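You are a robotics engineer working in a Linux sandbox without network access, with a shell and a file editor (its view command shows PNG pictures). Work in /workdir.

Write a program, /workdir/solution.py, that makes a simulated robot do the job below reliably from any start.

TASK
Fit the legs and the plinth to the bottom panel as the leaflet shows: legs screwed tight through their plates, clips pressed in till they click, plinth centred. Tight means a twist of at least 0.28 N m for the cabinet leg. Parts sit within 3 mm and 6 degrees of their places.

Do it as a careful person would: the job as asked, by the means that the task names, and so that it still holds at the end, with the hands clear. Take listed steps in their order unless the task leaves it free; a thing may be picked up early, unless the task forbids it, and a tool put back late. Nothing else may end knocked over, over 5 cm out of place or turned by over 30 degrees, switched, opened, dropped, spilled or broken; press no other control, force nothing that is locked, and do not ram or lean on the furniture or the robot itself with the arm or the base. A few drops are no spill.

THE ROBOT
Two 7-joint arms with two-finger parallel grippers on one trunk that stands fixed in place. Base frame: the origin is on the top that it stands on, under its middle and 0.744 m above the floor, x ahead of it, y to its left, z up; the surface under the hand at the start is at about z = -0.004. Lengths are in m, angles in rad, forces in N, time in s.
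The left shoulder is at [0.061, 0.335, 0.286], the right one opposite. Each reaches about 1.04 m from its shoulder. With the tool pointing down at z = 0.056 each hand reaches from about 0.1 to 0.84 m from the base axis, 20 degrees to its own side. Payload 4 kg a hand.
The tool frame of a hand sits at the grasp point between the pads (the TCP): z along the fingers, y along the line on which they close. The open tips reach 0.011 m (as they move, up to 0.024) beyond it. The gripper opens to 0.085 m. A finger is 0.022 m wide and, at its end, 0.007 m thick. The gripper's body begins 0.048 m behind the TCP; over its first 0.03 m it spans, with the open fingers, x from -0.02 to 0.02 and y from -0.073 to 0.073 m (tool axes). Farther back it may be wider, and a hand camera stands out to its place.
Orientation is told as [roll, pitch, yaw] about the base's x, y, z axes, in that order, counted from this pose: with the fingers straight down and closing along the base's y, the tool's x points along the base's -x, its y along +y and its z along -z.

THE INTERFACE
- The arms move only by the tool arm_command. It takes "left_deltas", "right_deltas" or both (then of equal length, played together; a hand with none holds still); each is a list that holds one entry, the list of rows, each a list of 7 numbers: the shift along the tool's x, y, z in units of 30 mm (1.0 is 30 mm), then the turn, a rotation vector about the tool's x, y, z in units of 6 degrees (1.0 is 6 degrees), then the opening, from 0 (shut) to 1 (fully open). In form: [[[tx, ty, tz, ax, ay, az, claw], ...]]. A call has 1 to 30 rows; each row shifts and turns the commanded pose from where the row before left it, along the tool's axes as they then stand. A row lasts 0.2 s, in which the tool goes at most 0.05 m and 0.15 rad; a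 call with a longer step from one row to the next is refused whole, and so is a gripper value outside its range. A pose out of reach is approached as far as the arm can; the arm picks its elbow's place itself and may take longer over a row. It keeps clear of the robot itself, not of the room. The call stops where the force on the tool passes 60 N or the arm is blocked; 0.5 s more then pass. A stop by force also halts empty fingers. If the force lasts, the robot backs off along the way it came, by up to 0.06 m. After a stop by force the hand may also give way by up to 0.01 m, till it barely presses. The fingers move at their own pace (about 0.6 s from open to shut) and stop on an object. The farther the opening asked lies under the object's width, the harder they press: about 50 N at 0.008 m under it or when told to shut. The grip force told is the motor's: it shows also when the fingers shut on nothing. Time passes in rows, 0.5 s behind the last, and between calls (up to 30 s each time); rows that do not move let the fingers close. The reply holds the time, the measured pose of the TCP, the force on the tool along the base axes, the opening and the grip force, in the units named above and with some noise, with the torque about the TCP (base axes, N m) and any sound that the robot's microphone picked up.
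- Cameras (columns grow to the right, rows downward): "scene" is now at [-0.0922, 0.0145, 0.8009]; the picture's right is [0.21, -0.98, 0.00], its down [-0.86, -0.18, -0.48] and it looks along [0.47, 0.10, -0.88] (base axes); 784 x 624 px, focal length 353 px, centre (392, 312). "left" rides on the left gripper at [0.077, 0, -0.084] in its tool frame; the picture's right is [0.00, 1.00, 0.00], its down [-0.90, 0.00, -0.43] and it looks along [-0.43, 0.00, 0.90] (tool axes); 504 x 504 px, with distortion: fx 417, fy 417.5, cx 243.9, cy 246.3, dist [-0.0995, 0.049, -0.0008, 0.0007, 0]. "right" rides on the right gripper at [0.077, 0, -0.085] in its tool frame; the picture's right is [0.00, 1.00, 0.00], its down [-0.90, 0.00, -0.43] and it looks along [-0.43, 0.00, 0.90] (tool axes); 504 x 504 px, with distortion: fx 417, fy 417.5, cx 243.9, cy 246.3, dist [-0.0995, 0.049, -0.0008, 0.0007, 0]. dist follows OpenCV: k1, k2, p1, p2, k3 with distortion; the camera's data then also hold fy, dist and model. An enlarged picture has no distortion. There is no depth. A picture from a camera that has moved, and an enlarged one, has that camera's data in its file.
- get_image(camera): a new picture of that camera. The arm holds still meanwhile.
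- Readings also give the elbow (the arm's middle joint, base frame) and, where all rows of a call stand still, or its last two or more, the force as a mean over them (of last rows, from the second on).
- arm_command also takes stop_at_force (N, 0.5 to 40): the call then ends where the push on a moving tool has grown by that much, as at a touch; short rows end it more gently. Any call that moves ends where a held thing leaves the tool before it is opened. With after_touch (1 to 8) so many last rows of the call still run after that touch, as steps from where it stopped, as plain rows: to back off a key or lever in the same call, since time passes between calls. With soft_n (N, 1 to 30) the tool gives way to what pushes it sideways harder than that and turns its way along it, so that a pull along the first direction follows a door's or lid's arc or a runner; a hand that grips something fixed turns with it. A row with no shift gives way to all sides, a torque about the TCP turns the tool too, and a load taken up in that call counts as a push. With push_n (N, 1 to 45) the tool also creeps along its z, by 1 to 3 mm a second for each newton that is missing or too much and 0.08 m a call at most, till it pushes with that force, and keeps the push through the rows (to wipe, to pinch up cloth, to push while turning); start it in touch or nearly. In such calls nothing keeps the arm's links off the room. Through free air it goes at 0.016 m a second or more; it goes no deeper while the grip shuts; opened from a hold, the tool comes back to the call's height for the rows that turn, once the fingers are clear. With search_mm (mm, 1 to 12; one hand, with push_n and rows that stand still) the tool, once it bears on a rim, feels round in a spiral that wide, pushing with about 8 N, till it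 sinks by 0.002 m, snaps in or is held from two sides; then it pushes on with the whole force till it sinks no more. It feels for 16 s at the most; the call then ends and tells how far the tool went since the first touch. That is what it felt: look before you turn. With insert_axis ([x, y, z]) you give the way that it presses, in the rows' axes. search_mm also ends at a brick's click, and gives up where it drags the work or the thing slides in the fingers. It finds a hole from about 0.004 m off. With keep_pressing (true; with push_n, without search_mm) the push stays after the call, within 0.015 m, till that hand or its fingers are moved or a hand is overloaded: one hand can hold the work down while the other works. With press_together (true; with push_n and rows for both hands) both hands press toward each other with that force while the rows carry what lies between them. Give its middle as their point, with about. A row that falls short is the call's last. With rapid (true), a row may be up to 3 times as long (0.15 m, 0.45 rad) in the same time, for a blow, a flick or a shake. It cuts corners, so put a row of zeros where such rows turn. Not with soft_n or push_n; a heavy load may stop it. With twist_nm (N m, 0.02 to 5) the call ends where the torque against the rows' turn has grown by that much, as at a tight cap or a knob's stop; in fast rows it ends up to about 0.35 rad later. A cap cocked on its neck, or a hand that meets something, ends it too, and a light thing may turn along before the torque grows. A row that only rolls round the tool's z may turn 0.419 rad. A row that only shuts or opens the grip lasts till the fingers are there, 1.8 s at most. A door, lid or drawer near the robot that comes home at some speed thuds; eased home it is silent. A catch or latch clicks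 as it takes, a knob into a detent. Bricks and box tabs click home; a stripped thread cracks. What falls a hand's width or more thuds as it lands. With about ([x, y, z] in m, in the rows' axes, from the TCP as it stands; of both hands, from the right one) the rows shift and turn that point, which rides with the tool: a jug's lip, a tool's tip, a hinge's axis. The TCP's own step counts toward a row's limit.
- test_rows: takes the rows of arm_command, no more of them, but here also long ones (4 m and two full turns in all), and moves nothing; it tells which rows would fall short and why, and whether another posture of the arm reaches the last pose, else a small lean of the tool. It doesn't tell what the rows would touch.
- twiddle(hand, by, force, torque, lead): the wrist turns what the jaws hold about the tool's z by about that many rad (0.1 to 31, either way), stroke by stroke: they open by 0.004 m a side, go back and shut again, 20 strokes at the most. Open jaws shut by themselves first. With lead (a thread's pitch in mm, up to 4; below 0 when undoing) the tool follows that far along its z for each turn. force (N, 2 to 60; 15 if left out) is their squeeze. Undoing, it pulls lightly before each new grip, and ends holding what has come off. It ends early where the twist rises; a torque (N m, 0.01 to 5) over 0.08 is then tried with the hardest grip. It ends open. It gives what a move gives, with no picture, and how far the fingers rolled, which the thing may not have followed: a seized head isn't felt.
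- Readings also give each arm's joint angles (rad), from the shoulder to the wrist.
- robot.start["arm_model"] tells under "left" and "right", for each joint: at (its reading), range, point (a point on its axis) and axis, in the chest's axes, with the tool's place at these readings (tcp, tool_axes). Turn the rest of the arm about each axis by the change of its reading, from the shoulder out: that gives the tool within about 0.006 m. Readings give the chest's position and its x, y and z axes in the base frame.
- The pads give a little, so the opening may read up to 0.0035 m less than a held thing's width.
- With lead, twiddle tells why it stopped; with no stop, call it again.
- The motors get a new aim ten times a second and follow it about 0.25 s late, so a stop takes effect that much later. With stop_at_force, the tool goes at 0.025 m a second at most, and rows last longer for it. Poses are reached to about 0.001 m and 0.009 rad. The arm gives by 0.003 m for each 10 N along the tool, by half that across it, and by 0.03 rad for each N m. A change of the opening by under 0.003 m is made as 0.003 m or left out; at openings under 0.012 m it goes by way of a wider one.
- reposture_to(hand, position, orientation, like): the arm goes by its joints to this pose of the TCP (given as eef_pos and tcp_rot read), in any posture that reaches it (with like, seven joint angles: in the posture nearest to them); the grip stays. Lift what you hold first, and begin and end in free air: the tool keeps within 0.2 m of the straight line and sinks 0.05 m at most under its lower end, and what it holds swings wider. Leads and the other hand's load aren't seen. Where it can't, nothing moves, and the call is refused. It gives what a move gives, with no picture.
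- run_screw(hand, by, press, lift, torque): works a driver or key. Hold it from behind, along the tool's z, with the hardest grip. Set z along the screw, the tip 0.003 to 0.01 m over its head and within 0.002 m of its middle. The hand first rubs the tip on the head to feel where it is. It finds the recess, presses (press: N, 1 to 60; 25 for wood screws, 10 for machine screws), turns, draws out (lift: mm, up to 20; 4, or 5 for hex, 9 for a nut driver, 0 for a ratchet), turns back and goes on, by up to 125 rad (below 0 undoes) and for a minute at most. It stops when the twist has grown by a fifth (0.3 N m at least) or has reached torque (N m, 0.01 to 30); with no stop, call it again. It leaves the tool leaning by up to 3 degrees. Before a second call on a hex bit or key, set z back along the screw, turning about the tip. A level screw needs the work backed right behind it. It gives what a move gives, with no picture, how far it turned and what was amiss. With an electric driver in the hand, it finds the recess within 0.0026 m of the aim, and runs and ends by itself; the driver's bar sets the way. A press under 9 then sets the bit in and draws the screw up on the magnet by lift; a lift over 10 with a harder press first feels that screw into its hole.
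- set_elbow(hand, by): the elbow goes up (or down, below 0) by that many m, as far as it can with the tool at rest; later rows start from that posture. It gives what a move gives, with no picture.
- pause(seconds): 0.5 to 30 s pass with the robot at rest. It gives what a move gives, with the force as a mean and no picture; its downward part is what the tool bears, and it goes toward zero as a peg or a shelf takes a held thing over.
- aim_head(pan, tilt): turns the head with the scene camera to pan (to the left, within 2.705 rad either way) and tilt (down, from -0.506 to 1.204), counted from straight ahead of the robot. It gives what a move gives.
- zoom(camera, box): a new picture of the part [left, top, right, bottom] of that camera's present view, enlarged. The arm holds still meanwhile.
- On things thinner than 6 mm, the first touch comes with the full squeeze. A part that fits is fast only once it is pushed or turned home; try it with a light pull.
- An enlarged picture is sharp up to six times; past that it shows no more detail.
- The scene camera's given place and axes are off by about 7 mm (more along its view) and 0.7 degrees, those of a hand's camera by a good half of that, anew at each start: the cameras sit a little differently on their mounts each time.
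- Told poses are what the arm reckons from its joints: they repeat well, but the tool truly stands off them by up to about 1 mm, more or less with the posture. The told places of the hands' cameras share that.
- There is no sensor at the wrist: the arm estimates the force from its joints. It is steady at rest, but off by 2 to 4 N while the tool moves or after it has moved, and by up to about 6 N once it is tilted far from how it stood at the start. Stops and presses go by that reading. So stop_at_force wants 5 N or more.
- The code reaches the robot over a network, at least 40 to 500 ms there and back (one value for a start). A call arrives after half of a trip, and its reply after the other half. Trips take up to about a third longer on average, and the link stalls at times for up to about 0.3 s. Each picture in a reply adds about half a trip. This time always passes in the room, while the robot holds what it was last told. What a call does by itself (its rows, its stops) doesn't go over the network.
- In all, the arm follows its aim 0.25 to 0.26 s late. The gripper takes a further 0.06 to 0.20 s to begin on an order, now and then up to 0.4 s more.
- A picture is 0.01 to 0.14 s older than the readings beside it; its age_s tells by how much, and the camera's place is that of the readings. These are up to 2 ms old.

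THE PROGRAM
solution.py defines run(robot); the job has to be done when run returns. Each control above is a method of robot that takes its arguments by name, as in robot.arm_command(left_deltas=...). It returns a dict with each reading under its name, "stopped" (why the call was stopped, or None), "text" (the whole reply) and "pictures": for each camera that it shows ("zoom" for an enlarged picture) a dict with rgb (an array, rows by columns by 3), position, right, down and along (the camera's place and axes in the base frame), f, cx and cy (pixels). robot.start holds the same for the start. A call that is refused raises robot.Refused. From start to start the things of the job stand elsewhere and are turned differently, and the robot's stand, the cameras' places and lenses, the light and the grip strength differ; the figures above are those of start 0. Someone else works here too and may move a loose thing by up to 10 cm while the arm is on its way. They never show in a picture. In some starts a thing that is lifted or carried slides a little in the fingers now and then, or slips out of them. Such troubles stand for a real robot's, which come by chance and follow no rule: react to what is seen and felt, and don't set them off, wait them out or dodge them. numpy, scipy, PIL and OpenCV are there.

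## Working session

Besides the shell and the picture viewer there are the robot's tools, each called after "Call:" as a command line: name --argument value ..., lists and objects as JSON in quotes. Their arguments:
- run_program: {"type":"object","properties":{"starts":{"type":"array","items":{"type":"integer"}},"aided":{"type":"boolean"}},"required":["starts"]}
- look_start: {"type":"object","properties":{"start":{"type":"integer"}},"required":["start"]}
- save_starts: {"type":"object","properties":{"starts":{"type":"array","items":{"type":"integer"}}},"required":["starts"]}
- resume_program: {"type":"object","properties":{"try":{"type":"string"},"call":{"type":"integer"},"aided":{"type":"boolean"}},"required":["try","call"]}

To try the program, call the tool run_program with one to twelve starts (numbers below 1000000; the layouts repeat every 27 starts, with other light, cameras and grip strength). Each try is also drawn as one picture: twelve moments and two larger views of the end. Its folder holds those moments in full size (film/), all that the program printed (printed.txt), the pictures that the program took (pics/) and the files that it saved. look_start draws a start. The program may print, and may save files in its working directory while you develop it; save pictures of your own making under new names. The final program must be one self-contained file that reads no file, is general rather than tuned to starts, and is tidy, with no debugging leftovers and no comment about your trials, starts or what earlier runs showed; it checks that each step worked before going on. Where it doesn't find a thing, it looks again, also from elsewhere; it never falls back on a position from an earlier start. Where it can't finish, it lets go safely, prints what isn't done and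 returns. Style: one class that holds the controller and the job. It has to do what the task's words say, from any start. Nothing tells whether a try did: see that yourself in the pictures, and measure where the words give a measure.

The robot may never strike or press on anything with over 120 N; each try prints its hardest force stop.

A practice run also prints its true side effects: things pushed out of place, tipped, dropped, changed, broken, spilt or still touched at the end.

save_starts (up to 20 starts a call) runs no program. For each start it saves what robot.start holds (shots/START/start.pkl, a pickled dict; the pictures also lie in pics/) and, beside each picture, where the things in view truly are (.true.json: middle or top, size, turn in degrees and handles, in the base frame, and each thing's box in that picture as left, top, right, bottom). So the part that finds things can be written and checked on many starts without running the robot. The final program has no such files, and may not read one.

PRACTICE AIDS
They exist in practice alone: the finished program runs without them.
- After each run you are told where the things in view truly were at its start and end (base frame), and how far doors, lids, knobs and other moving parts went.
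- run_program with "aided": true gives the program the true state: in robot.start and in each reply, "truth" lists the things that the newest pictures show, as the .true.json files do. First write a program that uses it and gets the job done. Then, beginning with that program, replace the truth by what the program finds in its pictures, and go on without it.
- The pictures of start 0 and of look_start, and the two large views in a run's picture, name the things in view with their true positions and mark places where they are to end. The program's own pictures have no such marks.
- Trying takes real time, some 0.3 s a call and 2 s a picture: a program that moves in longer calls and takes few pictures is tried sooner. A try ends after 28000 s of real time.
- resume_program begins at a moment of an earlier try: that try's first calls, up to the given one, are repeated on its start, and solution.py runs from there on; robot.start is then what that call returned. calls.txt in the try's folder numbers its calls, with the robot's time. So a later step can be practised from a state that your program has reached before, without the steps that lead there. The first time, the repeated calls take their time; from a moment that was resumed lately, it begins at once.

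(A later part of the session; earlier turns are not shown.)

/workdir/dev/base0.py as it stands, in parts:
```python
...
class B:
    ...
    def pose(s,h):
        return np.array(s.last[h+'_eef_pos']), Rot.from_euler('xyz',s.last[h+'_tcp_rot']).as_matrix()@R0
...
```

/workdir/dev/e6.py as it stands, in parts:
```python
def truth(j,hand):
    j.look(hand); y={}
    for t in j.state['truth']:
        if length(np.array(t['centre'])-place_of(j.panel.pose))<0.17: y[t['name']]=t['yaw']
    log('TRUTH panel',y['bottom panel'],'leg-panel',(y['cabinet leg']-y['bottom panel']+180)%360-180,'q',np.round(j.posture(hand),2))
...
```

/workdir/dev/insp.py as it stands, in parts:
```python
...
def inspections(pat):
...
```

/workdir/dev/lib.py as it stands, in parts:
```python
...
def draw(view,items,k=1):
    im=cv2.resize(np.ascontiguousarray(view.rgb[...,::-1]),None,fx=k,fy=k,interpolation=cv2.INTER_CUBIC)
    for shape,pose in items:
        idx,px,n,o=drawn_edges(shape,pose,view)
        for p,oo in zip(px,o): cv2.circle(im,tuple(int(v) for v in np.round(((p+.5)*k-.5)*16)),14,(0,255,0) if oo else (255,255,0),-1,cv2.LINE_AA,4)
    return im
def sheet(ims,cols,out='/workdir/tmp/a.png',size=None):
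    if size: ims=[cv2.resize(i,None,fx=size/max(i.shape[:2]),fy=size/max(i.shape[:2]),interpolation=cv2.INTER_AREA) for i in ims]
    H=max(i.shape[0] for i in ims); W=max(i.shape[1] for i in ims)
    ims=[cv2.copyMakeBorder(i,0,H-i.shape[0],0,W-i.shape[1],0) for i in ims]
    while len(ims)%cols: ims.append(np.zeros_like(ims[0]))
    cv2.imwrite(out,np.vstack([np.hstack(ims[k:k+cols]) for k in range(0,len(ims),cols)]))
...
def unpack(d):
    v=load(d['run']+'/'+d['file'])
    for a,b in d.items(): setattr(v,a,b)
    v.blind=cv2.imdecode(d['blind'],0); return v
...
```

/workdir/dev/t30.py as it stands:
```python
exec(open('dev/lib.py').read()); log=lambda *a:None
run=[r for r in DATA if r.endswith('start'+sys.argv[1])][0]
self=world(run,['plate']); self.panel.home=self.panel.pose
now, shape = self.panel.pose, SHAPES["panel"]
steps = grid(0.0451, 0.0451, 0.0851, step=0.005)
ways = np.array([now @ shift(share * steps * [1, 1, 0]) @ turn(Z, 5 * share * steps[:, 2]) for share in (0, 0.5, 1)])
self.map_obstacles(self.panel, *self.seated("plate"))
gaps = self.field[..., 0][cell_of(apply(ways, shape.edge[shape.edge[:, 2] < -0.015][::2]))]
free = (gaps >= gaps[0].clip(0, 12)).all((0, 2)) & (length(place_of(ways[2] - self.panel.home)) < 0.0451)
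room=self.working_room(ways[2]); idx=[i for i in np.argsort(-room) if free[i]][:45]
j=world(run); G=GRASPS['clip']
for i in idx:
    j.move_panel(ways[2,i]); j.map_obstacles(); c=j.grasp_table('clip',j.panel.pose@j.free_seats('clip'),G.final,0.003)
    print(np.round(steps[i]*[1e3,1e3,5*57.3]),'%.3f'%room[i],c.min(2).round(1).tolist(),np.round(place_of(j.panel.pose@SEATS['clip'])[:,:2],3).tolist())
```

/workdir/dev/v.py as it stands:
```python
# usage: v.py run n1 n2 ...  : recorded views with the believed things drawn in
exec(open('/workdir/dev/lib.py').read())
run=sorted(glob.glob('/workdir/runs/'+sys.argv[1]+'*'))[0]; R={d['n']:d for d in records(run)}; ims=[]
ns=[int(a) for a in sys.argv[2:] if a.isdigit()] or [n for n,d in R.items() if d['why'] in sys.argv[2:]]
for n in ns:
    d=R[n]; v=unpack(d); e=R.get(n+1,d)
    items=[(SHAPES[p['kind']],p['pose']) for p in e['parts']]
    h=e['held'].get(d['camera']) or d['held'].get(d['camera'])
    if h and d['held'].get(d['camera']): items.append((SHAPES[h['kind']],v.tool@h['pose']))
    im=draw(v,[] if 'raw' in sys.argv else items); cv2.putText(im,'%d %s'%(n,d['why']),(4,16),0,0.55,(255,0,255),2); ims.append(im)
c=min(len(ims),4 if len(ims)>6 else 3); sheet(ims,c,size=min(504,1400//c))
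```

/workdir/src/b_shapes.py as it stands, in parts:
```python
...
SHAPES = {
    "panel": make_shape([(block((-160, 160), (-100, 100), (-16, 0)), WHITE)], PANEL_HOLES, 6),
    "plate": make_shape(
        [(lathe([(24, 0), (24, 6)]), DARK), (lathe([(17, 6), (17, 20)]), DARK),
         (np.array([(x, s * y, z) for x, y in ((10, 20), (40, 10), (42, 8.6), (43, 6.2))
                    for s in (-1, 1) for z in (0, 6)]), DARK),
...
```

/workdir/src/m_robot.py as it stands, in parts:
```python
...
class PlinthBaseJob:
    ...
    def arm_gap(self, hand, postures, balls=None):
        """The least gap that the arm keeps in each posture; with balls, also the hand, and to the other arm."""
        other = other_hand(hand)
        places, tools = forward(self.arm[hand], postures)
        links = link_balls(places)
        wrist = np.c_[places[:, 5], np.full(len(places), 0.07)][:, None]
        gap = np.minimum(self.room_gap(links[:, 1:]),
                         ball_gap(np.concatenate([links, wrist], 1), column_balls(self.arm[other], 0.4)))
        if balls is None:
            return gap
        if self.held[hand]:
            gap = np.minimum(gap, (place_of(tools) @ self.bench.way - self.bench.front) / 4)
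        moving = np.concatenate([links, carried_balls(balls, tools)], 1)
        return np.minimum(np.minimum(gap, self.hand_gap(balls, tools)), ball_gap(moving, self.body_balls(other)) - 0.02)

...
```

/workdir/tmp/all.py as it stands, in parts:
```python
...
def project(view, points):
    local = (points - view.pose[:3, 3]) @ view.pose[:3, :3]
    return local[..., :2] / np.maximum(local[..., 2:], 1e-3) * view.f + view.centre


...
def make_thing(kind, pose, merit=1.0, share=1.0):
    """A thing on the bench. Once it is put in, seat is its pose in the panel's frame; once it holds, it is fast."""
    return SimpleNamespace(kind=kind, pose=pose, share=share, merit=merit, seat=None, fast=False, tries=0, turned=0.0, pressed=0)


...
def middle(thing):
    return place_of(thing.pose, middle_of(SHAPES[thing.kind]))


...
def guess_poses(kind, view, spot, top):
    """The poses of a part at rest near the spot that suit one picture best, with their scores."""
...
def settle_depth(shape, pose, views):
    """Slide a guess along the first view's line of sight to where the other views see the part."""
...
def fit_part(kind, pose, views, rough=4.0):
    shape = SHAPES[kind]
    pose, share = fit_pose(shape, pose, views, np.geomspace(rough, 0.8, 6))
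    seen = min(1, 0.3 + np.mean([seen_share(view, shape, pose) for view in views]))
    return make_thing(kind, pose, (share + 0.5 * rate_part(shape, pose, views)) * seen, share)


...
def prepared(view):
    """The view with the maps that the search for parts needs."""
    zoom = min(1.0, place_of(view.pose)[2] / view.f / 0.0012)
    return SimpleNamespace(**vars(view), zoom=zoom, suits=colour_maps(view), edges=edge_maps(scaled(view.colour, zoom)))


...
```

```bash
cd /workdir && export OMP_NUM_THREADS=1 && sed -i 's/np.full(len(places), 0.07)\]/np.full(len(places), 0.058)]/' src/m_robot.py && python3 dev/t30.py 5 | cut -c1-50 | head -30 && python3 dev/t29.py | head -5; cat dev/sub.py; ls dev; sed -n 1,164p src/d_room.py
```

```text
[ 0. 45.  6.] 0.132 [[inf, inf], [inf, 0.6]] [[0.1
[ 0. 40.  9.] 0.131 [[inf, inf], [inf, 0.5]] [[0.1
[ 0. 45.  4.] 0.131 [[inf, inf], [inf, 0.8]] [[0.1
[ 5. 40.  7.] 0.130 [[inf, inf], [inf, 0.5]] [[0.1
[-5. 40.  9.] 0.130 [[inf, inf], [inf, 0.6]] [[0.1
[10. 40.  6.] 0.130 [[inf, inf], [inf, 0.6]] [[0.1
[15. 40.  4.] 0.130 [[inf, inf], [inf, 0.6]] [[0.1
[ 0. 40.  7.] 0.129 [[inf, inf], [inf, 0.6]] [[0.1
[20. 40.  3.] 0.129 [[inf, inf], [inf, 0.6]] [[0.1
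[ 0. 45.  3.] 0.129 [[inf, 2.0], [inf, 1.9]] [[0.1
[ 5. 40.  6.] 0.129 [[inf, inf], [inf, 0.7]] [[0.1
[-5. 40.  7.] 0.128 [[inf, inf], [inf, 0.9]] [[0.1
[ 5. 40.  9.] 0.128 [[inf, inf], [inf, 0.5]] [[0.1
[10. 40.  4.] 0.128 [[inf, inf], [inf, 0.7]] [[0.1
[10. 40.  7.] 0.128 [[inf, inf], [inf, 0.4]] [[0.1
[15. 40.  3.] 0.128 [[inf, inf], [inf, 0.8]] [[0.1
[15. 40.  6.] 0.128 [[inf, inf], [inf, 0.4]] [[0.1
[ 0. 40.  6.] 0.127 [[inf, inf], [inf, 1.4]] [[0.1
[20. 40.  4.] 0.127 [[inf, inf], [inf, 0.4]] [[0.1
[20. 40.  1.] 0.127 [[inf, inf], [inf, 0.9]] [[0.1
[ 0. 45.  1.] 0.127 [[inf, 1.8], [inf, inf]] [[0.1
[ 5. 40.  4.] 0.127 [[inf, inf], [inf, 1.7]] [[0.1
[ 0. 35.  9.] 0.126 [[inf, inf], [inf, 0.7]] [[0.1
[-5. 40.  6.] 0.126 [[inf, inf], [inf, inf]] [[0.1
[10. 40.  3.] 0.126 [[inf, inf], [inf, 2.1]] [[0.1
[10. 40.  9.] 0.126 [[inf, inf], [inf, 0.4]] [[0.1
[ 5. 35.  7.] 0.126 [[inf, inf], [inf, 0.9]] [[0.1
[15. 40.  1.] 0.126 [[inf, inf], [inf, inf]] [[0.1
[15. 40.  7.] 0.126 [[inf, inf], [inf, 0.3]] [[0.1
[ 0. 40.  4.] 0.126 [[inf, inf], [inf, inf]] [[0.1
p=[-0. 40.  0.] r=[-0.    0.    8.59]
   seat 0 left []
   seat 0 right []
   seat 1 left []
   seat 1 right [(19, -10, 0), (19, -10, 1), (19, -10, 2), (19, 10, 0), (19, 10, 1), (19, 10, 2)]
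def sub(f,a,b,n=1):
    f=f if f.startswith('/') else '/workdir/src/'+f
    s=open(f).read(); assert s.count(a)>=1,(f,a); assert n==0 or s.count(a)==n,(s.count(a),a); open(f,'w').write(s.replace(a,b))
def redef(f,name,new):
    "replace a whole def (top-level or method) by new text"
    import re
    f=f if f.startswith('/') else '/workdir/src/'+f
    L=open(f).read().split('\n')
    i=[k for k,l in enumerate(L) if re.match(r'\s*def '+name+r'\(',l)]; assert len(i)==1,(name,i); i=i[0]
    ind=len(L[i])-len(L[i].lstrip()); j=i+1
    while j<len(L) and (not L[j].strip() or len(L[j])-len(L[j].lstrip())>ind): j+=1
    while not L[j-1].strip(): j-=1
    new=new.strip('\n')
    if not new:
        while j<len(L) and not L[j].strip(): j+=1
    open(f,'w').write('\n'.join(L[:i]+(new.split('\n') if new else [])+L[j:]))
at.py
base0.py
e1.py
e10.py
e2.py
e3.py
e4.py
e5.py
e6.py
e7.py
e8.py
e9.py
full.py
insp.py
lib.py
mont.py
moved.py
ortho0.py
res.py
slim.py
sub.py
t1.py
t10.py
t11.py
t12.py
t13.py
t14.py
t15.py
t16.py
t17.py
t18.py
t19.py
t2.py
t20.py
t21.py
t22.py
t23.py
t24.py
t25.py
t26.py
t27.py
t28.py
t29.py
t3.py
t30.py
t4.py
t5.py
t6.py
t7.py
t8.py
t9.py
trace.py
truthmap.py
v.py


# ---------------------------------------------------------------- the room

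BENCH_DEPTH = 0.8
TALLEST = 0.28
LEAFLET_SLOPE = 1.9
CELL = 0.0025
MAP_CORNER = np.array([-0.5, -1.25])
MAP_SIZE = (680, 1000)
LEVELS = np.array([6, 10, 14, 16, 19, 22, 25, 28, 32, 36, 40, 44, 52, 64, 82, 92, 104, 125, 155, 195, 240, 280]) * 1e-3


def cell_of(points):
    index = np.floor((points[..., :2] - MAP_CORNER) / CELL).astype(int).clip(0, np.subtract(MAP_SIZE, 1))
    return index[..., 0], index[..., 1]


def cells_round(low, high):
    """The slices of the height map that cover a box, and the middles of their cells."""
    (i0, j0), (i1, j1) = cell_of(low), cell_of(high)
    return np.s_[i0:i1 + 1, j0:j1 + 1], (np.moveaxis(np.mgrid[i0:i1 + 1, j0:j1 + 1], 0, -1) + 0.5) * CELL + MAP_CORNER


def stamp(heights, shape, pose):
    """Raise the height map to the top of a shape."""
    for corners, planes in zip(shape.pieces, shape.solids):
        corners, planes = apply(pose, corners), planes @ inverse(pose)
        box, middles = cells_round(corners.min(0), corners.max(0))
        rate = np.where(np.abs(planes[:, 2]) < 1e-6, 1e-6, planes[:, 2])
        at = -(middles @ planes[:, :2].T + planes[:, 3]) / rate
        top, bottom = at[..., rate > 0].min(-1), at[..., rate < 0].max(-1)
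        heights[box] = np.maximum(heights[box], np.where(top >= bottom, top, 0))


def distance_field(heights):
    """For each cell and level, how far (mm) it is to the nearest thing that stands so high."""
    limits = (LEVELS + np.r_[0.003, LEVELS[:-1]]) / 2
    slices = [cv2.convertScaleAbs(cv2.distanceTransform((heights < limit).astype(np.uint8), cv2.DIST_L2, 5).clip(0, 100),
                                  alpha=CELL * 1e3) for limit in limits]
    return cv2.merge(slices)


def field_gap(field, balls):
    """The gap between each ball, its height counted from the bench, and the things in the height map."""
    aside = (field[cell_of(balls)].astype(np.float32) * 1e-3 - CELL / 2).clip(0)
    above = (balls[..., 2:3] - LEVELS).astype(np.float32).clip(0)
    return np.sqrt((aside ** 2 + above ** 2).min(-1)) - balls[..., 3]


def find_bench(views):
    """The bench is a reddish strip: the way toward the wall, and how far along it its two edges lie."""
    cell = 0.006
    xs, ys = np.meshgrid(np.arange(-0.6, 1.3, cell), np.arange(-1.3, 1.3, cell), indexing="ij")
    ground = np.stack([xs, ys, 0 * xs], -1)
    slope, count = np.zeros(xs.shape + (2,)), np.zeros(xs.shape)
    for view in views:
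        pixels = project(view, ground)
        seen = cv2.erode(in_sight(view, pixels).astype(np.uint8), np.ones((7, 7))) > 0
        warmth = cv2.GaussianBlur(sample(cv2.GaussianBlur(view.colour, (0, 0), 1), pixels) @ [0, 1, 0.25], (0, 0), 1)
        slope += np.stack(np.gradient(warmth), -1) * seen[..., None]
        count += seen
    slope /= np.maximum(count, 1)[..., None]
    strong = length(slope) > 0.006
    spots, rising, weight = ground[strong], unit(slope[strong]), np.minimum(length(slope[strong]) / 0.02, 1)
    marks = np.arange(-0.5, 1.0, cell)
    options = []
    for angle in np.radians(np.arange(-80, 80, 0.5)):
        way = np.array([np.cos(angle), np.sin(angle), 0])
        agree = rising @ way[:2]
        votes = np.histogram(spots @ way, marks, weights=weight * np.sign(agree) * (np.abs(agree) > 0.95))[0]
        votes = np.convolve(votes, [1, 2, 3, 2, 1], "same")
        middle = marks[:-1] + cell / 2
        depth = middle[None] - middle[:, None]
        score = np.sqrt(votes.clip(0))[:, None] + np.sqrt((-votes).clip(0))[None]
        score *= (np.abs(depth - BENCH_DEPTH) < 0.035) & (middle[:, None] < 0.05)
        front, back = np.unravel_index(score.argmax(), score.shape)
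        options.append((score.max(), angle, middle[front], middle[back]))
    _, angle, front, back = max(options)
    return SimpleNamespace(way=turn(Z, angle)[:3, 0], along=turn(Z, angle)[:3, 1], front=front, back=back)


def smooth_costs(costs, image):
    """Semi-global matching: each pixel's costs, plus those of the cheapest ways to it along its row and column."""
    total = np.zeros_like(costs)
    for order, step in itertools.product(((0, 1, 2), (1, 0, 2)), (1, -1)):
        lines, sums, shades = (array.transpose(order)[::step] for array in (costs, total, image))
        jumps = (30 + 330 * np.exp(-length(np.diff(shades, axis=0)) / 0.05)).astype(np.int16)[..., None]
        way = lines[0].copy()
        for line, result, jump in zip(lines[1:], sums[1:], jumps):
            way -= way.min(1, keepdims=True)
            near = cv2.erode(way, np.ones((1, 3), np.uint8))
            way = line + np.minimum(np.minimum(way, near + 14), jump)
            result += way
    return total


def stereo_heights(views, levels):
    """For each pixel of the first view, at half size: the level where the views agree best, and if that is sure."""
    def warp(view, height):
        lens = np.array([[view.f, 0, view.centre[0] - 0.5], [0, view.f, view.centre[1] - 0.5], [0, 0, 2]])
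        return lens @ (inverse(view.pose) @ shift(height * Z))[:3, [0, 1, 3]]

    def features(view):
        small = scaled(cv2.GaussianBlur(view.colour, (0, 0), 1.0), 0.5)
        slopes = [cv2.Sobel(small[..., 0], cv2.CV_32F, k, 1 - k, scale=0.25) for k in (1, 0)]
        blind = cv2.dilate(view.blind, np.ones((5, 5)))[::2, ::2] > 0
        layers = [12 * slope / (np.abs(slope) + 0.025) + 40 * slope for slope in slopes] + [90 * small[..., 1], 50 * small[..., 2]]
        return small, np.where(blind[..., None], np.float32(1e4), cv2.merge(layers))

    (image, first), *others = map(features, views)
    costs, shared = [], []
    for height in levels:
        back = np.linalg.inv(warp(views[0], height))
        apart = np.array([cv2.transform(cv2.absdiff(first, cv2.warpPerspective(
            layers, warp(view, height) @ back, first.shape[1::-1], flags=cv2.INTER_LINEAR | cv2.WARP_INVERSE_MAP,
            borderValue=(1e4,) * 4)), np.ones((1, 4))) for view, (_, layers) in zip(views[1:], others)])
        valid = (apart < 500) & (first[..., 0] < 500)
        apart = np.where(valid, np.minimum(apart, 36), np.float32(9))
        costs.append(cv2.blur(apart.min(0) + apart.mean(0), (3, 3)).astype(np.int16))
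        shared.append(valid.any(0))
    costs = np.stack(costs, -1)
    best = cv2.medianBlur(smooth_costs(costs, image).argmin(2).astype(np.uint8), 3)
    rows, columns = np.indices(best.shape)
    sure = np.array(shared)[best, rows, columns] & shared[0] & (cv2.blur(costs[rows, columns, best], (5, 5)) < 36)
    rough = cv2.morphologyEx(image[..., 0], cv2.MORPH_GRADIENT, np.ones((3, 3))) > 0.12
    rough = cv2.dilate((rough & sure).astype(np.uint8), np.ones((7, 7))) > 0
    sure &= cv2.filterSpeckles(np.where(sure, best.astype(np.int16), -9), -9, 40, 2)[0] >= 0
    return levels[best], sure, rough


def scan_points(views, bench):
    """The points of the surfaces that three views from near one another show."""
    eye = place_of(views[0].pose)[2]
    levels = eye - 1 / np.arange(1 / (eye + 0.022), 1 / max(eye - TALLEST, 0.45 * eye), 0.012 / eye)
    heights, sure, rough = stereo_heights(views, levels)
    pixels = np.moveaxis(np.indices(heights.shape)[::-1], 0, -1) * 2 + 0.5
    depth = back_project(views[0], pixels, 0) @ bench.way
    sure &= (depth > bench.front + 0.01) & (rough | (depth < bench.back - 0.03))
    return back_project(views[0], pixels, heights)[sure]


def height_map(points, bench, things):
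    """How high each cell is filled by other than the known things; a wide unseen area counts as high."""
    heights = np.full(MAP_SIZE, -1, np.float32)
    np.maximum.at(heights, cell_of(points), np.where(points[:, 2] > 0.024, points[:, 2], 0))
    away, nearest = distance_transform_edt(heights < 0, CELL, return_indices=True)
    heights = cv2.medianBlur(heights[tuple(nearest)], 5)
    modelled = np.zeros_like(heights)
    for thing in things:
        stamp(modelled, SHAPES[thing.kind], shift(0.03 * Z) @ thing.pose)
    heights[heights < cv2.dilate(modelled, np.ones((21, 21)))] = 0
    middles = cells_round(-9 * (X + Y), 9 * (X + Y))[1]
    depth, along = middles @ bench.way[:2], middles @ bench.along[:2]
    _, labels, sizes, _ = cv2.connectedComponentsWithStats((heights > 0).astype(np.uint8))
    heights[sizes[labels, cv2.CC_STAT_AREA] * CELL ** 2 < 0.004] = 0
    for label in np.unique(labels[(np.abs(heights - 0.09) < 0.02) & (depth > bench.back - 0.22)]):
        # A leaflet leans on toward the wall, also where its top was out of sight.
        face = (labels == label) & (heights > 0.04) & (heights < 0.12)
        foot = np.median((depth - heights / LEAFLET_SLOPE)[face & (depth < np.percentile(depth[face], 10) + 0.07)])
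        first, last = np.percentile(along[face], (0.5, 99.5))
        wedge = (along > first - 0.01) & (along < last + 0.01)
        heights = np.maximum(heights, wedge * (depth - foot + 0.008) * LEAFLET_SLOPE)
    return (np.maximum(heights, 3 * (away - 0.07)).clip(0, TALLEST) * (depth > bench.front)).astype(np.float32)
```

```bash
cd /workdir && export OMP_NUM_THREADS=1 && cat dev/t25.py && ls runs | tail -30 && cat dev/trace.py dev/full.py && cat dev/insp.py dev/t23.py
```

```text
# seat estimate (z locked / free) against where the part ended in the hand's frame
exec(open('dev/lib.py').read()); log=lambda *a:None
E=[]
for r in sorted(glob.glob('/workdir/runs/02[03]_*')):
    R=records(r); out=[]
    for k,d in enumerate(R):
        if d['why']!='insert' or not d['held'][d['camera']]: continue
        c=d['camera']; m=k+1
        while m<len(R) and R[m]['why']=='look_at' and R[m]['held'][c]: m+=1
        if m>=len(R) or R[m]['held'][c] or m==k+1 or d['held'][c]['kind']=='plinth': continue
        j=offline(d); j.panel=j.things[0]; v=unpack(d); vs=j.without_others([v],j.panel)
        e=R[m-1]; w=unpack(e); h=e['held'][c]; kind=h['kind']; P=e['tool']@h['pose']
        nud=np.vstack([e['tool']@SLIPS@inverse(e['tool'])]+([P@turn(Z,[-.3,-.16,-.07,.07,.16,.3])@inverse(P)] if kind=='plate' else []))
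        Q,sh=refit(kind,P,nud,[w],NEARLY); row=[]
        for sl in (SLIDING,((0.004,0.004,0.004),(1e-4,1e-4,0.04)),((0.01,0.01,0.01),(0.01,0.01,0.04))):
            B,s=fit_pose(SHAPES['panel'],j.panel.pose,vs,(6,4,3,2,1.2,0.8,0.8),slack_in(j.panel.pose,*sl))
            at=place_of(inverse(B)@Q); row.append(min(at-place_of(SEATS[kind])-PROUD[kind]*Z,key=length)*1e3)
        E.append(row); print(r[23:],d['n'],kind,c[0],'tries',(m-k)//2,'tilt %.0f'%np.degrees(np.arccos(-v.pose[2,2])),' '.join(str(np.round(x,1)) for x in row),'spin %.0f'%np.degrees(turn_of(inverse(P)@Q)[2]))
print(np.sqrt((np.array(E)**2).mean(0)))
012_start14
012_start2
012_start23
013_start2
013_start23
014_start2
015_start2
016_start2
017_start2
018_start2
019_start2
020_start12
020_start2
020_start23
020_start9
021_start2
022_start9
023_start0
023_start1
023_start11
023_start13
023_start17
023_start25
023_start26
023_start3
023_start4
023_start6
023_start7
023_start8
024_start2


# ======== dev tracing
import time as _time, pickle as _pickle
np.set_printoptions(precision=4,suppress=True,linewidth=170)
def show(T): return 'p=(%.1f %.1f %.1f) r=(%.1f %.1f %.1f)'%(*place_of(T)*1e3,*np.degrees(turn_of(T)))
_LOG=open('trace.txt','w',buffering=1); _T0=_time.time(); _VIEWS=open('views.pkl','wb'); _N=[0]
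def log(*a): print(*a,file=_LOG)
_call=PlinthBaseJob.call
def _traced(self,name,**k):
    t=_time.time(); c0=self.state.get('clock')
    h=k.get('hand') or ('left' if 'left_deltas' in k else 'right' if 'right_deltas' in k else None)
    q0=self.posture(h) if h else None
    try: r=_call(self,name,**k)
    except RuntimeError as e: log('   REFUSED',name,e,{a:np.round(b,3) if isinstance(b,list) else b for a,b in k.items() if 'deltas' not in a}); raise
    _N[0]+=1
    if h and name!='test_rows':
        extra={a:b for a,b in k.items() if 'deltas' not in a and a not in('hand','position','orientation','like')}
        if 'like' in k: extra='dq %.2f off %.2f q %s'%(np.abs(q0-k['like']).max(),np.abs(self.posture(h)-k['like']).max(),np.round(self.posture(h),2))
        news={a:b for a,b in r.items() if not a.startswith(('left','right','chest','head','hardest','stops so')) and a not in('text','pictures','truth','clock','stopped')}
        log('   #%d t=%.1f(+%.1f) real %.0f(+%.1f)'%(_N[0],r['clock'],r['clock']-c0,_time.time()-_T0,_time.time()-t),name[:9],h[0],'p',r[h+'_eef_pos'],'F',r[h+'_force'],'T',r[h+'_wrist_torque'],'w',r[h+'_opening'],r[h+'_grasp_force'],extra or '',('STOP '+r['stopped']) if r['stopped'] else '',news or '')
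    return r
PlinthBaseJob.call=_traced
_look=PlinthBaseJob.look; _NV=[0]
def _tlook(self,camera,*a,**k):
    v=_look(self,camera,*a,**k); import sys,glob
    v.n=_NV[0]; _NV[0]+=1
    d={a:b for a,b in vars(v).items() if a not in('colour','rgb','blind','soft')}
    d.update(blind=cv2.imencode('.png',v.blind)[1],file=max(glob.glob('pics/*_zoom.png'),key=lambda f:int(f[5:].split('_')[0])),camera=camera,why=[n for n in (sys._getframe(i).f_code.co_name for i in (1,2,3,4)) if n not in('_l2','_tlook','<listcomp>','<genexpr>')][0],truth=self.state.get('truth'),
             state={a:b for a,b in self.state.items() if a.startswith(('left_','right_','clock'))},bench=self.bench,top=self.top,mount=dict(self.mount),told=dict(self.told_mount),
             parts=[dict(vars(p)) for p in self.things],held={h:(dict(vars(x)) if x else None) for h,x in self.held.items()})
    _pickle.dump(d,_VIEWS); _VIEWS.flush()
    log('   view',v.n,camera,d['why'],d['file'])
    return v
PlinthBaseJob.look=_tlook
def _watch(name):
    f=getattr(PlinthBaseJob,name)
    def g(self,*a,**k):
        t=_time.process_time(); log('>',name,*[np.round(x,3) if isinstance(x,np.ndarray) and x.ndim==1 else (x.kind,np.round(place_of(x.pose),3)) if hasattr(x,'kind') else x if isinstance(x,(str,int,float)) else '' for x in a])
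        try: return f(self,*a,**k)
        except RuntimeError as e: log('FAIL',name,e); raise
    setattr(PlinthBaseJob,name,g)
for _n in ('scan','make_room','inspect','pick','set_down','tighten','insert','press','centre','review','search','recover','plan_pick','advance','deliver','hand_over','stand_clear','shift_panel'):
    if hasattr(PlinthBaseJob,_n): _watch(_n)
def checkpoint(j,tag=''):
    d={a:b for a,b in vars(j).items() if a not in('robot','field','first','state')}
    d['first']={c:SimpleNamespace(pose=v.pose,f=v.f,centre=v.centre,size=v.size) for c,v in j.first.items()}
    d['state']={a:b for a,b in j.state.items() if a!='pictures'}; d['heights']=cv2.imencode('.png',(j.heights*1e4).astype(np.uint16))[1]
    _pickle.dump(d,open('ck_%d.pkl'%_N[0],'wb')); log('CHECKPOINT',_N[0],tag)
def restore(robot,run,n):
    j=PlinthBaseJob.__new__(PlinthBaseJob); vars(j).update(_pickle.load(open('/workdir/runs/%s/ck_%d.pkl'%(run,n),'rb')))
    j.heights=cv2.imdecode(j.heights,-1).astype(np.float32)*1e-4
    j.robot=robot; j.state.update(robot.start); j.map_obstacles(); _N[0]=n
    return j
def evaluate(j):
    tr=j.state.get('truth')
    if not tr: return
    P=[t for t in tr if t['name']=='bottom panel']
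    if not P: return print('EVAL no panel in view')
    P=P[0]; T=shift(P['centre'])@turn(Z,np.radians(P['yaw']))@shift(0.008*Z)
    if T[:3,0]@j.panel.pose[:3,0]<0: T=T@turn(Z,np.pi)
    out=''
    for name,kind in (('leg plate','plate'),('cabinet leg','leg'),('plinth clip','clip'),('plinth board','plinth')):
        C=np.array([t['centre'] for t in tr if t['name']==name] or [(9,9,9)]); C=apply(inverse(T),C)
        E=np.array([min(C-place_of(s,middle_of(SHAPES[kind])),key=length) for s in SEATS[kind]])*1e3
        out+=' %s xy%.1f z%.0f'%(kind,length(E[:,:2]).max(),np.abs(E[:,2]).max())
    print('EVAL',out); log('EVAL',out)
def run(robot):
    j=PlinthBaseJob(robot); j.work(); checkpoint(j,'end'); evaluate(j)
# dataset of inspections: (run, first view n, kind, prior place, share, merit, error to truth)
import re
NAME={v:k for k,v in KIND.items()}
def inspections(pat):
    out=[]
    for r in sorted(glob.glob('/workdir/runs/'+pat)):
        R={d['n']:d for d in records(r)}; L=open(r+'/trace.txt').read().split('\n'); ns=[]
        for l in L:
            if l.startswith('> inspect'): prior=np.array(eval(l[l.index('array(')+6:l.rindex(']')+1])); ns=[]
            if l.startswith('   view'): ns.append(int(l.split()[1]))
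            if l.startswith('seen') and 'plinth' not in l:
                k=l.split()[1]; v=[float(x) for x in re.findall(r'-?\d+\.\d+',l)[:8]]; T=shift(np.array(v[:3])*1e-3)@turn(np.radians(v[3:6]))
                ds=[R[n] for n in ns[-3:]]; c=place_of(T,centre_of(k)); p=min([p for p in ds[0]['parts'] if p['kind']==k],key=lambda p:length(place_of(p['pose'])-prior))
                tr=min([t for d in ds for t in d['truth'] or [] if t['name']==NAME[k]] or [dict(centre=c+1)],key=lambda t:length(np.array(t['centre'])-c))
                out.append(SimpleNamespace(run=r[14:],n=ns[-3],kind=k,prior=p['pose'],pose=T,share=v[6],merit=v[7],truth=tr,err=length(np.array(tr['centre'])-c)*1e3,ds=ds))
    return out
exec(open('dev/lib.py').read()); exec(open('dev/insp.py').read())
I=inspections('02[03]_*')
for k in RESTING:
    A=[i for i in I if i.kind==k]; good=[i for i in A if i.err<4]
    print(k,len(A),'good',len(good),'share',np.percentile([i.share for i in good],(0,10,50,90)),'merit',np.percentile([i.merit for i in good],(0,10,50,90)))
    print('   ',' | '.join('%s:%d %.2f/%.2f e%.0f'%(i.run[2]+i.run[9:],i.n,i.share,i.merit,min(i.err,999)) for i in A if i.err>=4))
```

```bash
cd /workdir && export OMP_NUM_THREADS=1 && time python3 dev/t25.py | tail -1; time python3 dev/t23.py
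```

```text
 [0.7049 0.8688 1.2986]]
plate 53 good 46 share [0.63  0.66  0.725 0.78 ] merit [0.98  1.055 1.165 1.22 ]
    023:36 0.77/1.20 e999 | 023:45 0.81/1.24 e999 | 023:54 0.81/1.24 e999 | 30:63 0.19/0.19 e154 | 30:69 0.60/0.93 e4 | 33:69 0.18/0.39 e450 | 37:65 0.17/0.34 e19
leg 144 good 114 share [0.3  0.52 0.59 0.63] merit [0.51  0.723 0.82  0.93 ]
    02:131 0.15/0.50 e457 | 02:171 0.06/0.06 e63 | 023:75 0.62/0.89 e999 | 023:81 0.54/0.82 e999 | 023:101 0.42/0.72 e999 | 023:110 0.54/0.80 e999 | 09:99 0.65/0.95 e5 | 09:103 0.68/0.97 e5 | 09:107 0.62/0.93 e5 | 09:111 0.65/0.95 e5 | 09:115 0.63/0.94 e5 | 09:119 0.60/0.93 e5 | 09:123 0.66/0.96 e5 | 09:127 0.66/0.97 e5 | 09:131 0.66/0.94 e5 | 09:135 0.65/0.95 e5 | 33:189 0.12/0.48 e375 | 33:195 0.25/0.42 e389 | 37:127 0.14/0.39 e312 | 37:313 0.15/0.48 e315 | 37:319 0.26/0.59 e309 | 37:403 0.15/0.52 e342 | 37:460 0.17/0.49 e565 | 38:81 0.21/0.51 e7 | 38:246 0.11/0.38 e392 | 38:393 0.09/0.39 e332 | 38:480 0.15/0.54 e287 | 38:537 0.18/0.45 e10 | 38:570 0.16/0.41 e313 | 38:810 0.17/0.34 e276
clip 93 good 91 share [0.56 0.68 0.73 0.77] merit [0.88 1.   1.17 1.22]
    012:174 0.01/0.01 e58 | 012:203 0.36/0.36 e117
real	0m30.930s
user	0m30.673s
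sys	0m0.190s

real	0m1.185s
user	0m1.103s
sys	0m0.080s
```

```bash
cd /workdir && export OMP_NUM_THREADS=1 && python3 dev/t25.py | tail -3; python3 dev/v.py 023_start8 81 82 83 537 538 539
```

```text
[[0.7079 0.7635 1.8749]
 [0.7049 0.8515 1.3734]
 [0.7049 0.8688 1.2986]]
```

View /workdir/tmp/a.png

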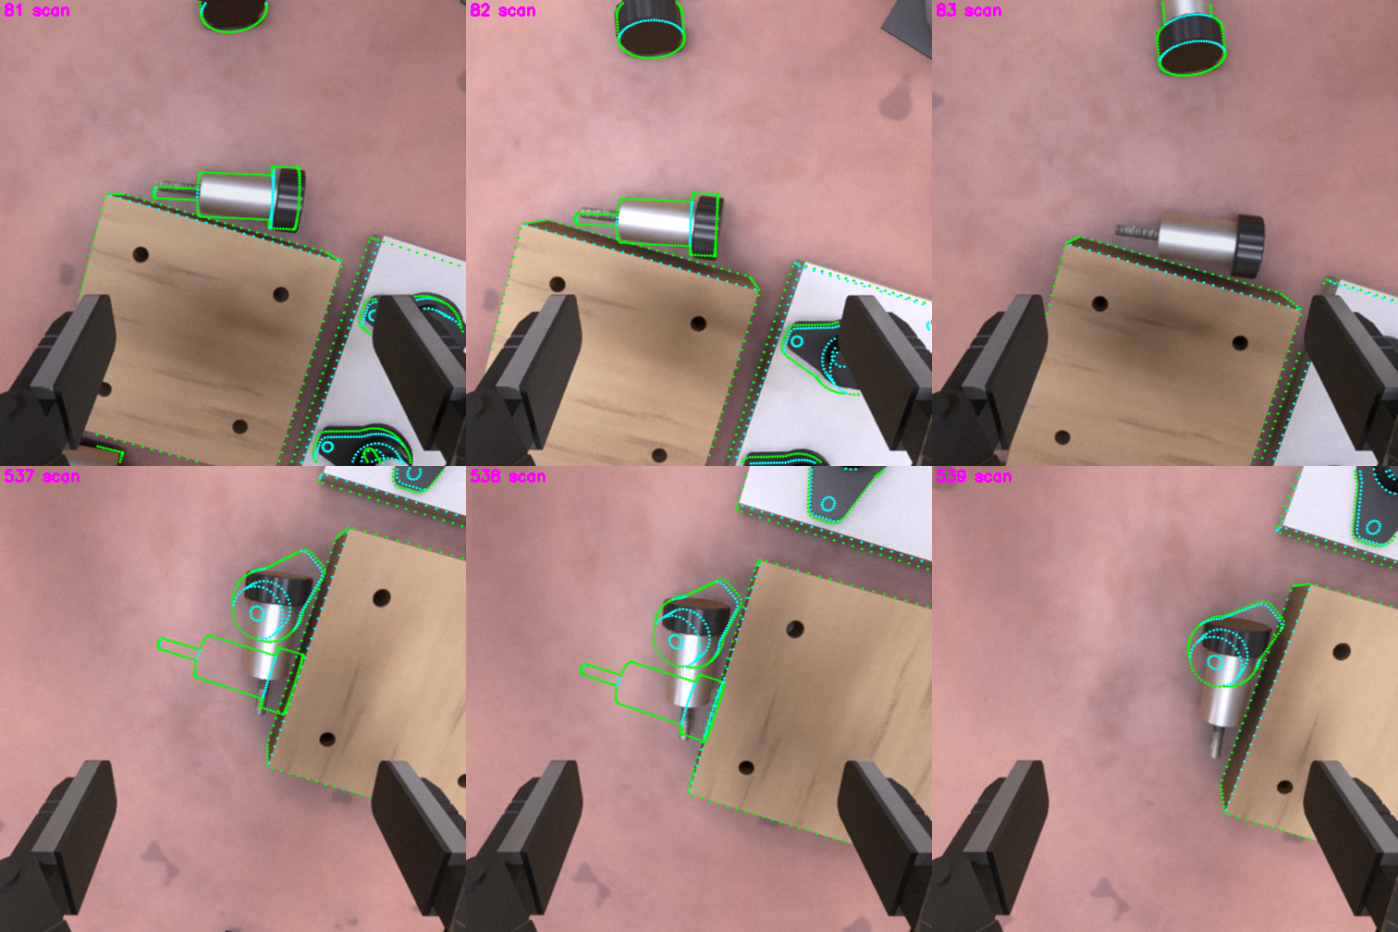

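```bash
cd /workdir && export OMP_NUM_THREADS=1 && cat > dev/t31.py <<'EOF'
exec(open('dev/lib.py').read()); exec(open('dev/insp.py').read())
I=[i for i in inspections('023_start8') if i.n in (81,537)]
ims=[]
for i in I:
    V=[prepared(unpack(d)) for d in i.ds]; top=i.ds[0]['top']; part=make_thing('leg',i.prior)
    print(i.truth,top,'prior',middle(part),i.prior[:3,2])
    a=fit_part('leg',i.prior,V); print('prior fit',middle(a),a.pose[:3,2],a.share,a.merit)
    for sc,p in guess_poses('leg',V[0],middle(part),top):
        q=settle_depth(SHAPES['leg'],p,V); b=fit_part('leg',q,V); c=fit_part('leg',p,V)
        print('%.2f'%sc,middle(make_thing('leg',p)),p[:3,2],'settled z %.4f'%middle(make_thing('leg',q))[2],'->',middle(b),b.pose[:3,2],'%.2f %.2f | %.2f %.2f'%(b.share,b.merit,c.share,c.merit))
    for v in V:
        im=draw(v,[(SHAPES['leg'],i.pose)],2); c=(project(v,np.array(i.truth['centre']))*2).astype(int); ims.append(im[max(c[1]-220,0):c[1]+220,max(c[0]-220,0):c[0]+220])
sheet(ims,3)
EOF
python3 dev/t31.py; sed -n 60,127p src/b_shapes.py
```

```text
{'name': 'cabinet leg', 'centre': [0.307, -0.454, 0.016], 'size': [0.042, 0.042, 0.096], 'yaw': -135.0, 'tilt': 83, 'foot_top_z': [-0.016, 0.048]} 0.0001589182838611751 prior [ 0.3088 -0.4561  0.0119] [-0.4628  0.8836  0.0711]
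prior fit [ 0.3072 -0.4543  0.0138] [-0.4178  0.9026  0.1036] 0.32201220558813937 0.4509394811265839
1.37 [ 0.3111 -0.4511  0.02  ] [-0.4507  0.8845  0.1205] settled z 0.0140 -> [ 0.3115 -0.4519  0.0186] [-0.4431  0.8878  0.124 ] 0.21 0.49 | 0.23 0.51
1.11 [ 0.3123 -0.4534  0.0321] [-0.4467  0.8767 -0.1782] settled z 0.0201 -> [ 0.3126 -0.4542  0.0168] [-0.4472  0.8879 -0.1077] 0.17 0.48 | 0.14 0.46
0.99 [ 0.3096 -0.4479  0.02  ] [ 0.1553 -0.9805  0.1205] settled z 0.0170 -> [ 0.3094 -0.4474  0.0154] [ 0.1717 -0.9768  0.128 ] 0.10 0.31 | 0.08 0.29
0.94 [ 0.2977 -0.4256  0.0512] [ 0.  0. -1.] settled z 0.0393 -> [ 0.2981 -0.4241  0.0362] [ 0.0376 -0.0211 -0.9991] 0.11 0.35 | 0.10 0.35
0.83 [ 0.304  -0.4391  0.0321] [ 0.4467 -0.8767 -0.1782] settled z 0.0202 -> [ 0.3036 -0.4379  0.0171] [ 0.4261 -0.895  -0.1317] 0.12 0.27 | 0.10 0.27
0.66 [ 0.301  -0.4377  0.0512] [0. 0. 1.] settled z 0.0870 -> [ 0.2996 -0.443   0.0891] [0.0631 0.0752 0.9952] 0.03 0.12 | 0.04 0.17
{'name': 'cabinet leg', 'centre': [0.307, -0.454, 0.016], 'size': [0.042, 0.042, 0.096], 'yaw': -135.0, 'tilt': 83, 'foot_top_z': [-0.016, 0.048]} 0.0001589700584579863 prior [ 0.2856 -0.4778  0.0164] [0.964  0.2451 0.1033]
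prior fit [ 0.2853 -0.4778  0.0181] [0.9681 0.2452 0.0513] 0.17905817400835067 0.29320845227859527
1.32 [ 0.3076 -0.4519  0.02  ] [-0.4507  0.8845  0.1205] settled z 0.0111 -> [ 0.3083 -0.4535  0.0124] [-0.4388  0.8902  0.1224] 0.26 0.30 | 0.26 0.33
1.21 [ 0.3091 -0.4548  0.0321] [-0.4467  0.8767 -0.1782] settled z 0.0204 -> [ 0.3105 -0.4562  0.0185] [-0.4607  0.8864 -0.0457] 0.16 0.33 | 0.20 0.36
0.93 [ 0.3081 -0.4422  0.02  ] [-0.     -0.9927  0.1205] settled z 0.0080 -> [ 0.3097 -0.4421  0.0077] [ 0.0164 -0.9956  0.0925] 0.08 0.24 | 0.08 0.24
0.85 [ 0.2955 -0.4324  0.0512] [ 0.  0. -1.] settled z 0.0751 -> [ 0.2945 -0.4313  0.0789] [ 0.0129 -0.0257 -0.9996] 0.10 0.32 | 0.07 0.29
0.78 [ 0.3087 -0.4515  0.0321] [ 0.1539 -0.9719 -0.1782] settled z 0.0201 -> [ 0.31   -0.4517  0.0175] [ 0.1395 -0.9815 -0.1309] 0.08 0.26 | 0.07 0.24
0.63 [ 0.3015 -0.4399  0.0512] [0. 0. 1.] settled z 0.0392 -> [ 0.3039 -0.4419  0.0344] [-0.0415  0.0135  0.999 ] 0.10 0.10 | 0.10 0.11
    outward = np.concatenate([hull.equations[:, :3] for hull in hulls])[pick]
    colour = np.concatenate([np.full(len(hull.simplices), c) for hull, (_, c) in zip(hulls, pieces)])[pick]
    return SimpleNamespace(
        solids=solids, pieces=[hull.points[hull.vertices] for hull in hulls],
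        corners=np.vstack([hull.points[hull.vertices] for hull in hulls]),
        edge=rows[:, 0], along=rows[:, 1], n1=rows[:, 2], n2=rows[:, 3],
        sharp=~((0.8 < (rows[:, 2] * rows[:, 3]).sum(1)) & ((rows[:, 2] * rows[:, 3]).sum(1) < 0.9999)),
        skin=skin, outward=outward, colour=colour)


DARK, RED, METAL, WHITE, GREY, WOOD = range(6)
SOCKETS = np.array([(x, y, 0) for x in (-112, 112) for y in (-50, 50)]) * 1e-3
CLIP_SEATS = np.array([(x, -88, 0) for x in (-50, 50)]) * 1e-3
PANEL_HOLES = ([(x * 1e3, y * 1e3, 0, 8, 1) for x, y, _ in SOCKETS]
               + [(x * 1e3 + np.sign(x) * 34, y * 1e3, 0, 3.5, 1) for x, y, _ in SOCKETS]
               + [(x * 1e3 + side, y * 1e3, 0, 3.5, 1) for x, y, _ in CLIP_SEATS for side in (-11, 11)])

# Each part's origin lies on the face that bears when it is fitted; its z then points up.
SHAPES = {
    "panel": make_shape([(block((-160, 160), (-100, 100), (-16, 0)), WHITE)], PANEL_HOLES, 6),
    "plate": make_shape(
        [(lathe([(24, 0), (24, 6)]), DARK), (lathe([(17, 6), (17, 20)]), DARK),
         (np.array([(x, s * y, z) for x, y in ((10, 20), (40, 10), (42, 8.6), (43, 6.2))
                    for s in (-1, 1) for z in (0, 6)]), DARK),
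         (lathe([(6, -8), (7.5, -6.5), (7.5, 0)], sides=20), DARK),
         (lathe([(2, -8), (3, -6.5), (3, 0)], (34, 0), 12), DARK)],
        [(0, 0, 20, 4.6, 1), (0, 0, -8, 4.6, -1)]),
    "leg": make_shape(
        [(lathe([(3, -32), (3.9, -31), (3.9, 0)], sides=16), METAL), (lathe([(15, 0), (15, 48)]), METAL),
         (lathe([(20.7, 48), (20.7, 64)]), DARK)]),
    "clip": make_shape(
        [(block((-16.9, 16.9), ys, zs), RED)
         for ys, zs in (((-9.35, 9.35), (0.15, 4)), ((5.65, 9.35), (4, 23.85)), ((-9.35, -5.65), (4, 23.85)))]
        + [(lathe([(1.8, -7), (3, -5), (3, 0)], (x, 0), 12), RED) for x in (-11, 11)]),
    "plinth": make_shape([(block((-150, 150), (-5, 5), (0, 76)), GREY)], spacing=5),
    "rest": make_shape([(block((-100, 100), (-18, 18), (-6, 20)), WOOD)], spacing=5),
    "plate holder": make_shape([(block((-100, 100), (-110, 110), (-14, 0)), WOOD)], spacing=6),
    "leg holder": make_shape([(block((-75, 75), (-75, 75), (-40, 0)), WOOD)], spacing=6),
    "column foot": make_shape([(block((-52, 52), (-52, 52), (0, 12)), DARK)], spacing=6),
}


def ends_of(shape):
    """The shape with only those edges that tell where it is along its x."""
    across = np.abs(shape.along[:, 0]) < 1e-6
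    edges = {name: getattr(shape, name)[across] for name in ("edge", "along", "n1", "n2", "sharp")}
    return SimpleNamespace(**{**vars(shape), **edges})


def make_pads(opening):
    """The two finger pads in the tool's frame."""
    tip = finger_reach(opening) * 1e3
    arc = [(6 + 5 * np.cos(a), tip - 5 + 5 * np.sin(a)) for a in np.linspace(0, np.pi / 2, 6)] + [(11, tip - 37.5)]
    return make_shape([(np.array([(s * x, side * (opening * 500 + y), z) for x, z in arc for s in (-1, 1)
                                  for y in (0, 6.5)]), DARK) for side in (-1, 1)])


def finger_reach(opening):
    """How far the finger tips stand beyond the TCP: the pads swing on links of 57 mm."""
    return np.sqrt(0.0572 ** 2 - (opening / 2 - 0.0053) ** 2) - 0.0326


def finger_blocks(opening):
    """Corners of blocks in the tool's frame that hold the fingers, as far as the hand's camera sees them."""
    y, z = opening * 500, finger_reach(opening) * 1e3
    blocks = [block((-11.3, 11.3), (y - 0.4, y + 7), (z - 38, z)), block((-8, 8), (y + 5, y + 15), (z - 45, z - 9)),
              np.vstack([block((-20, 20), (y - 0.5, y + 22), (z - 50, z - 37)), block((-20, 20), (5, 70), (-75,))])]
    return [corners * [1, side, 1] * 1e-3 for corners in blocks for side in (-1, 1)]
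```

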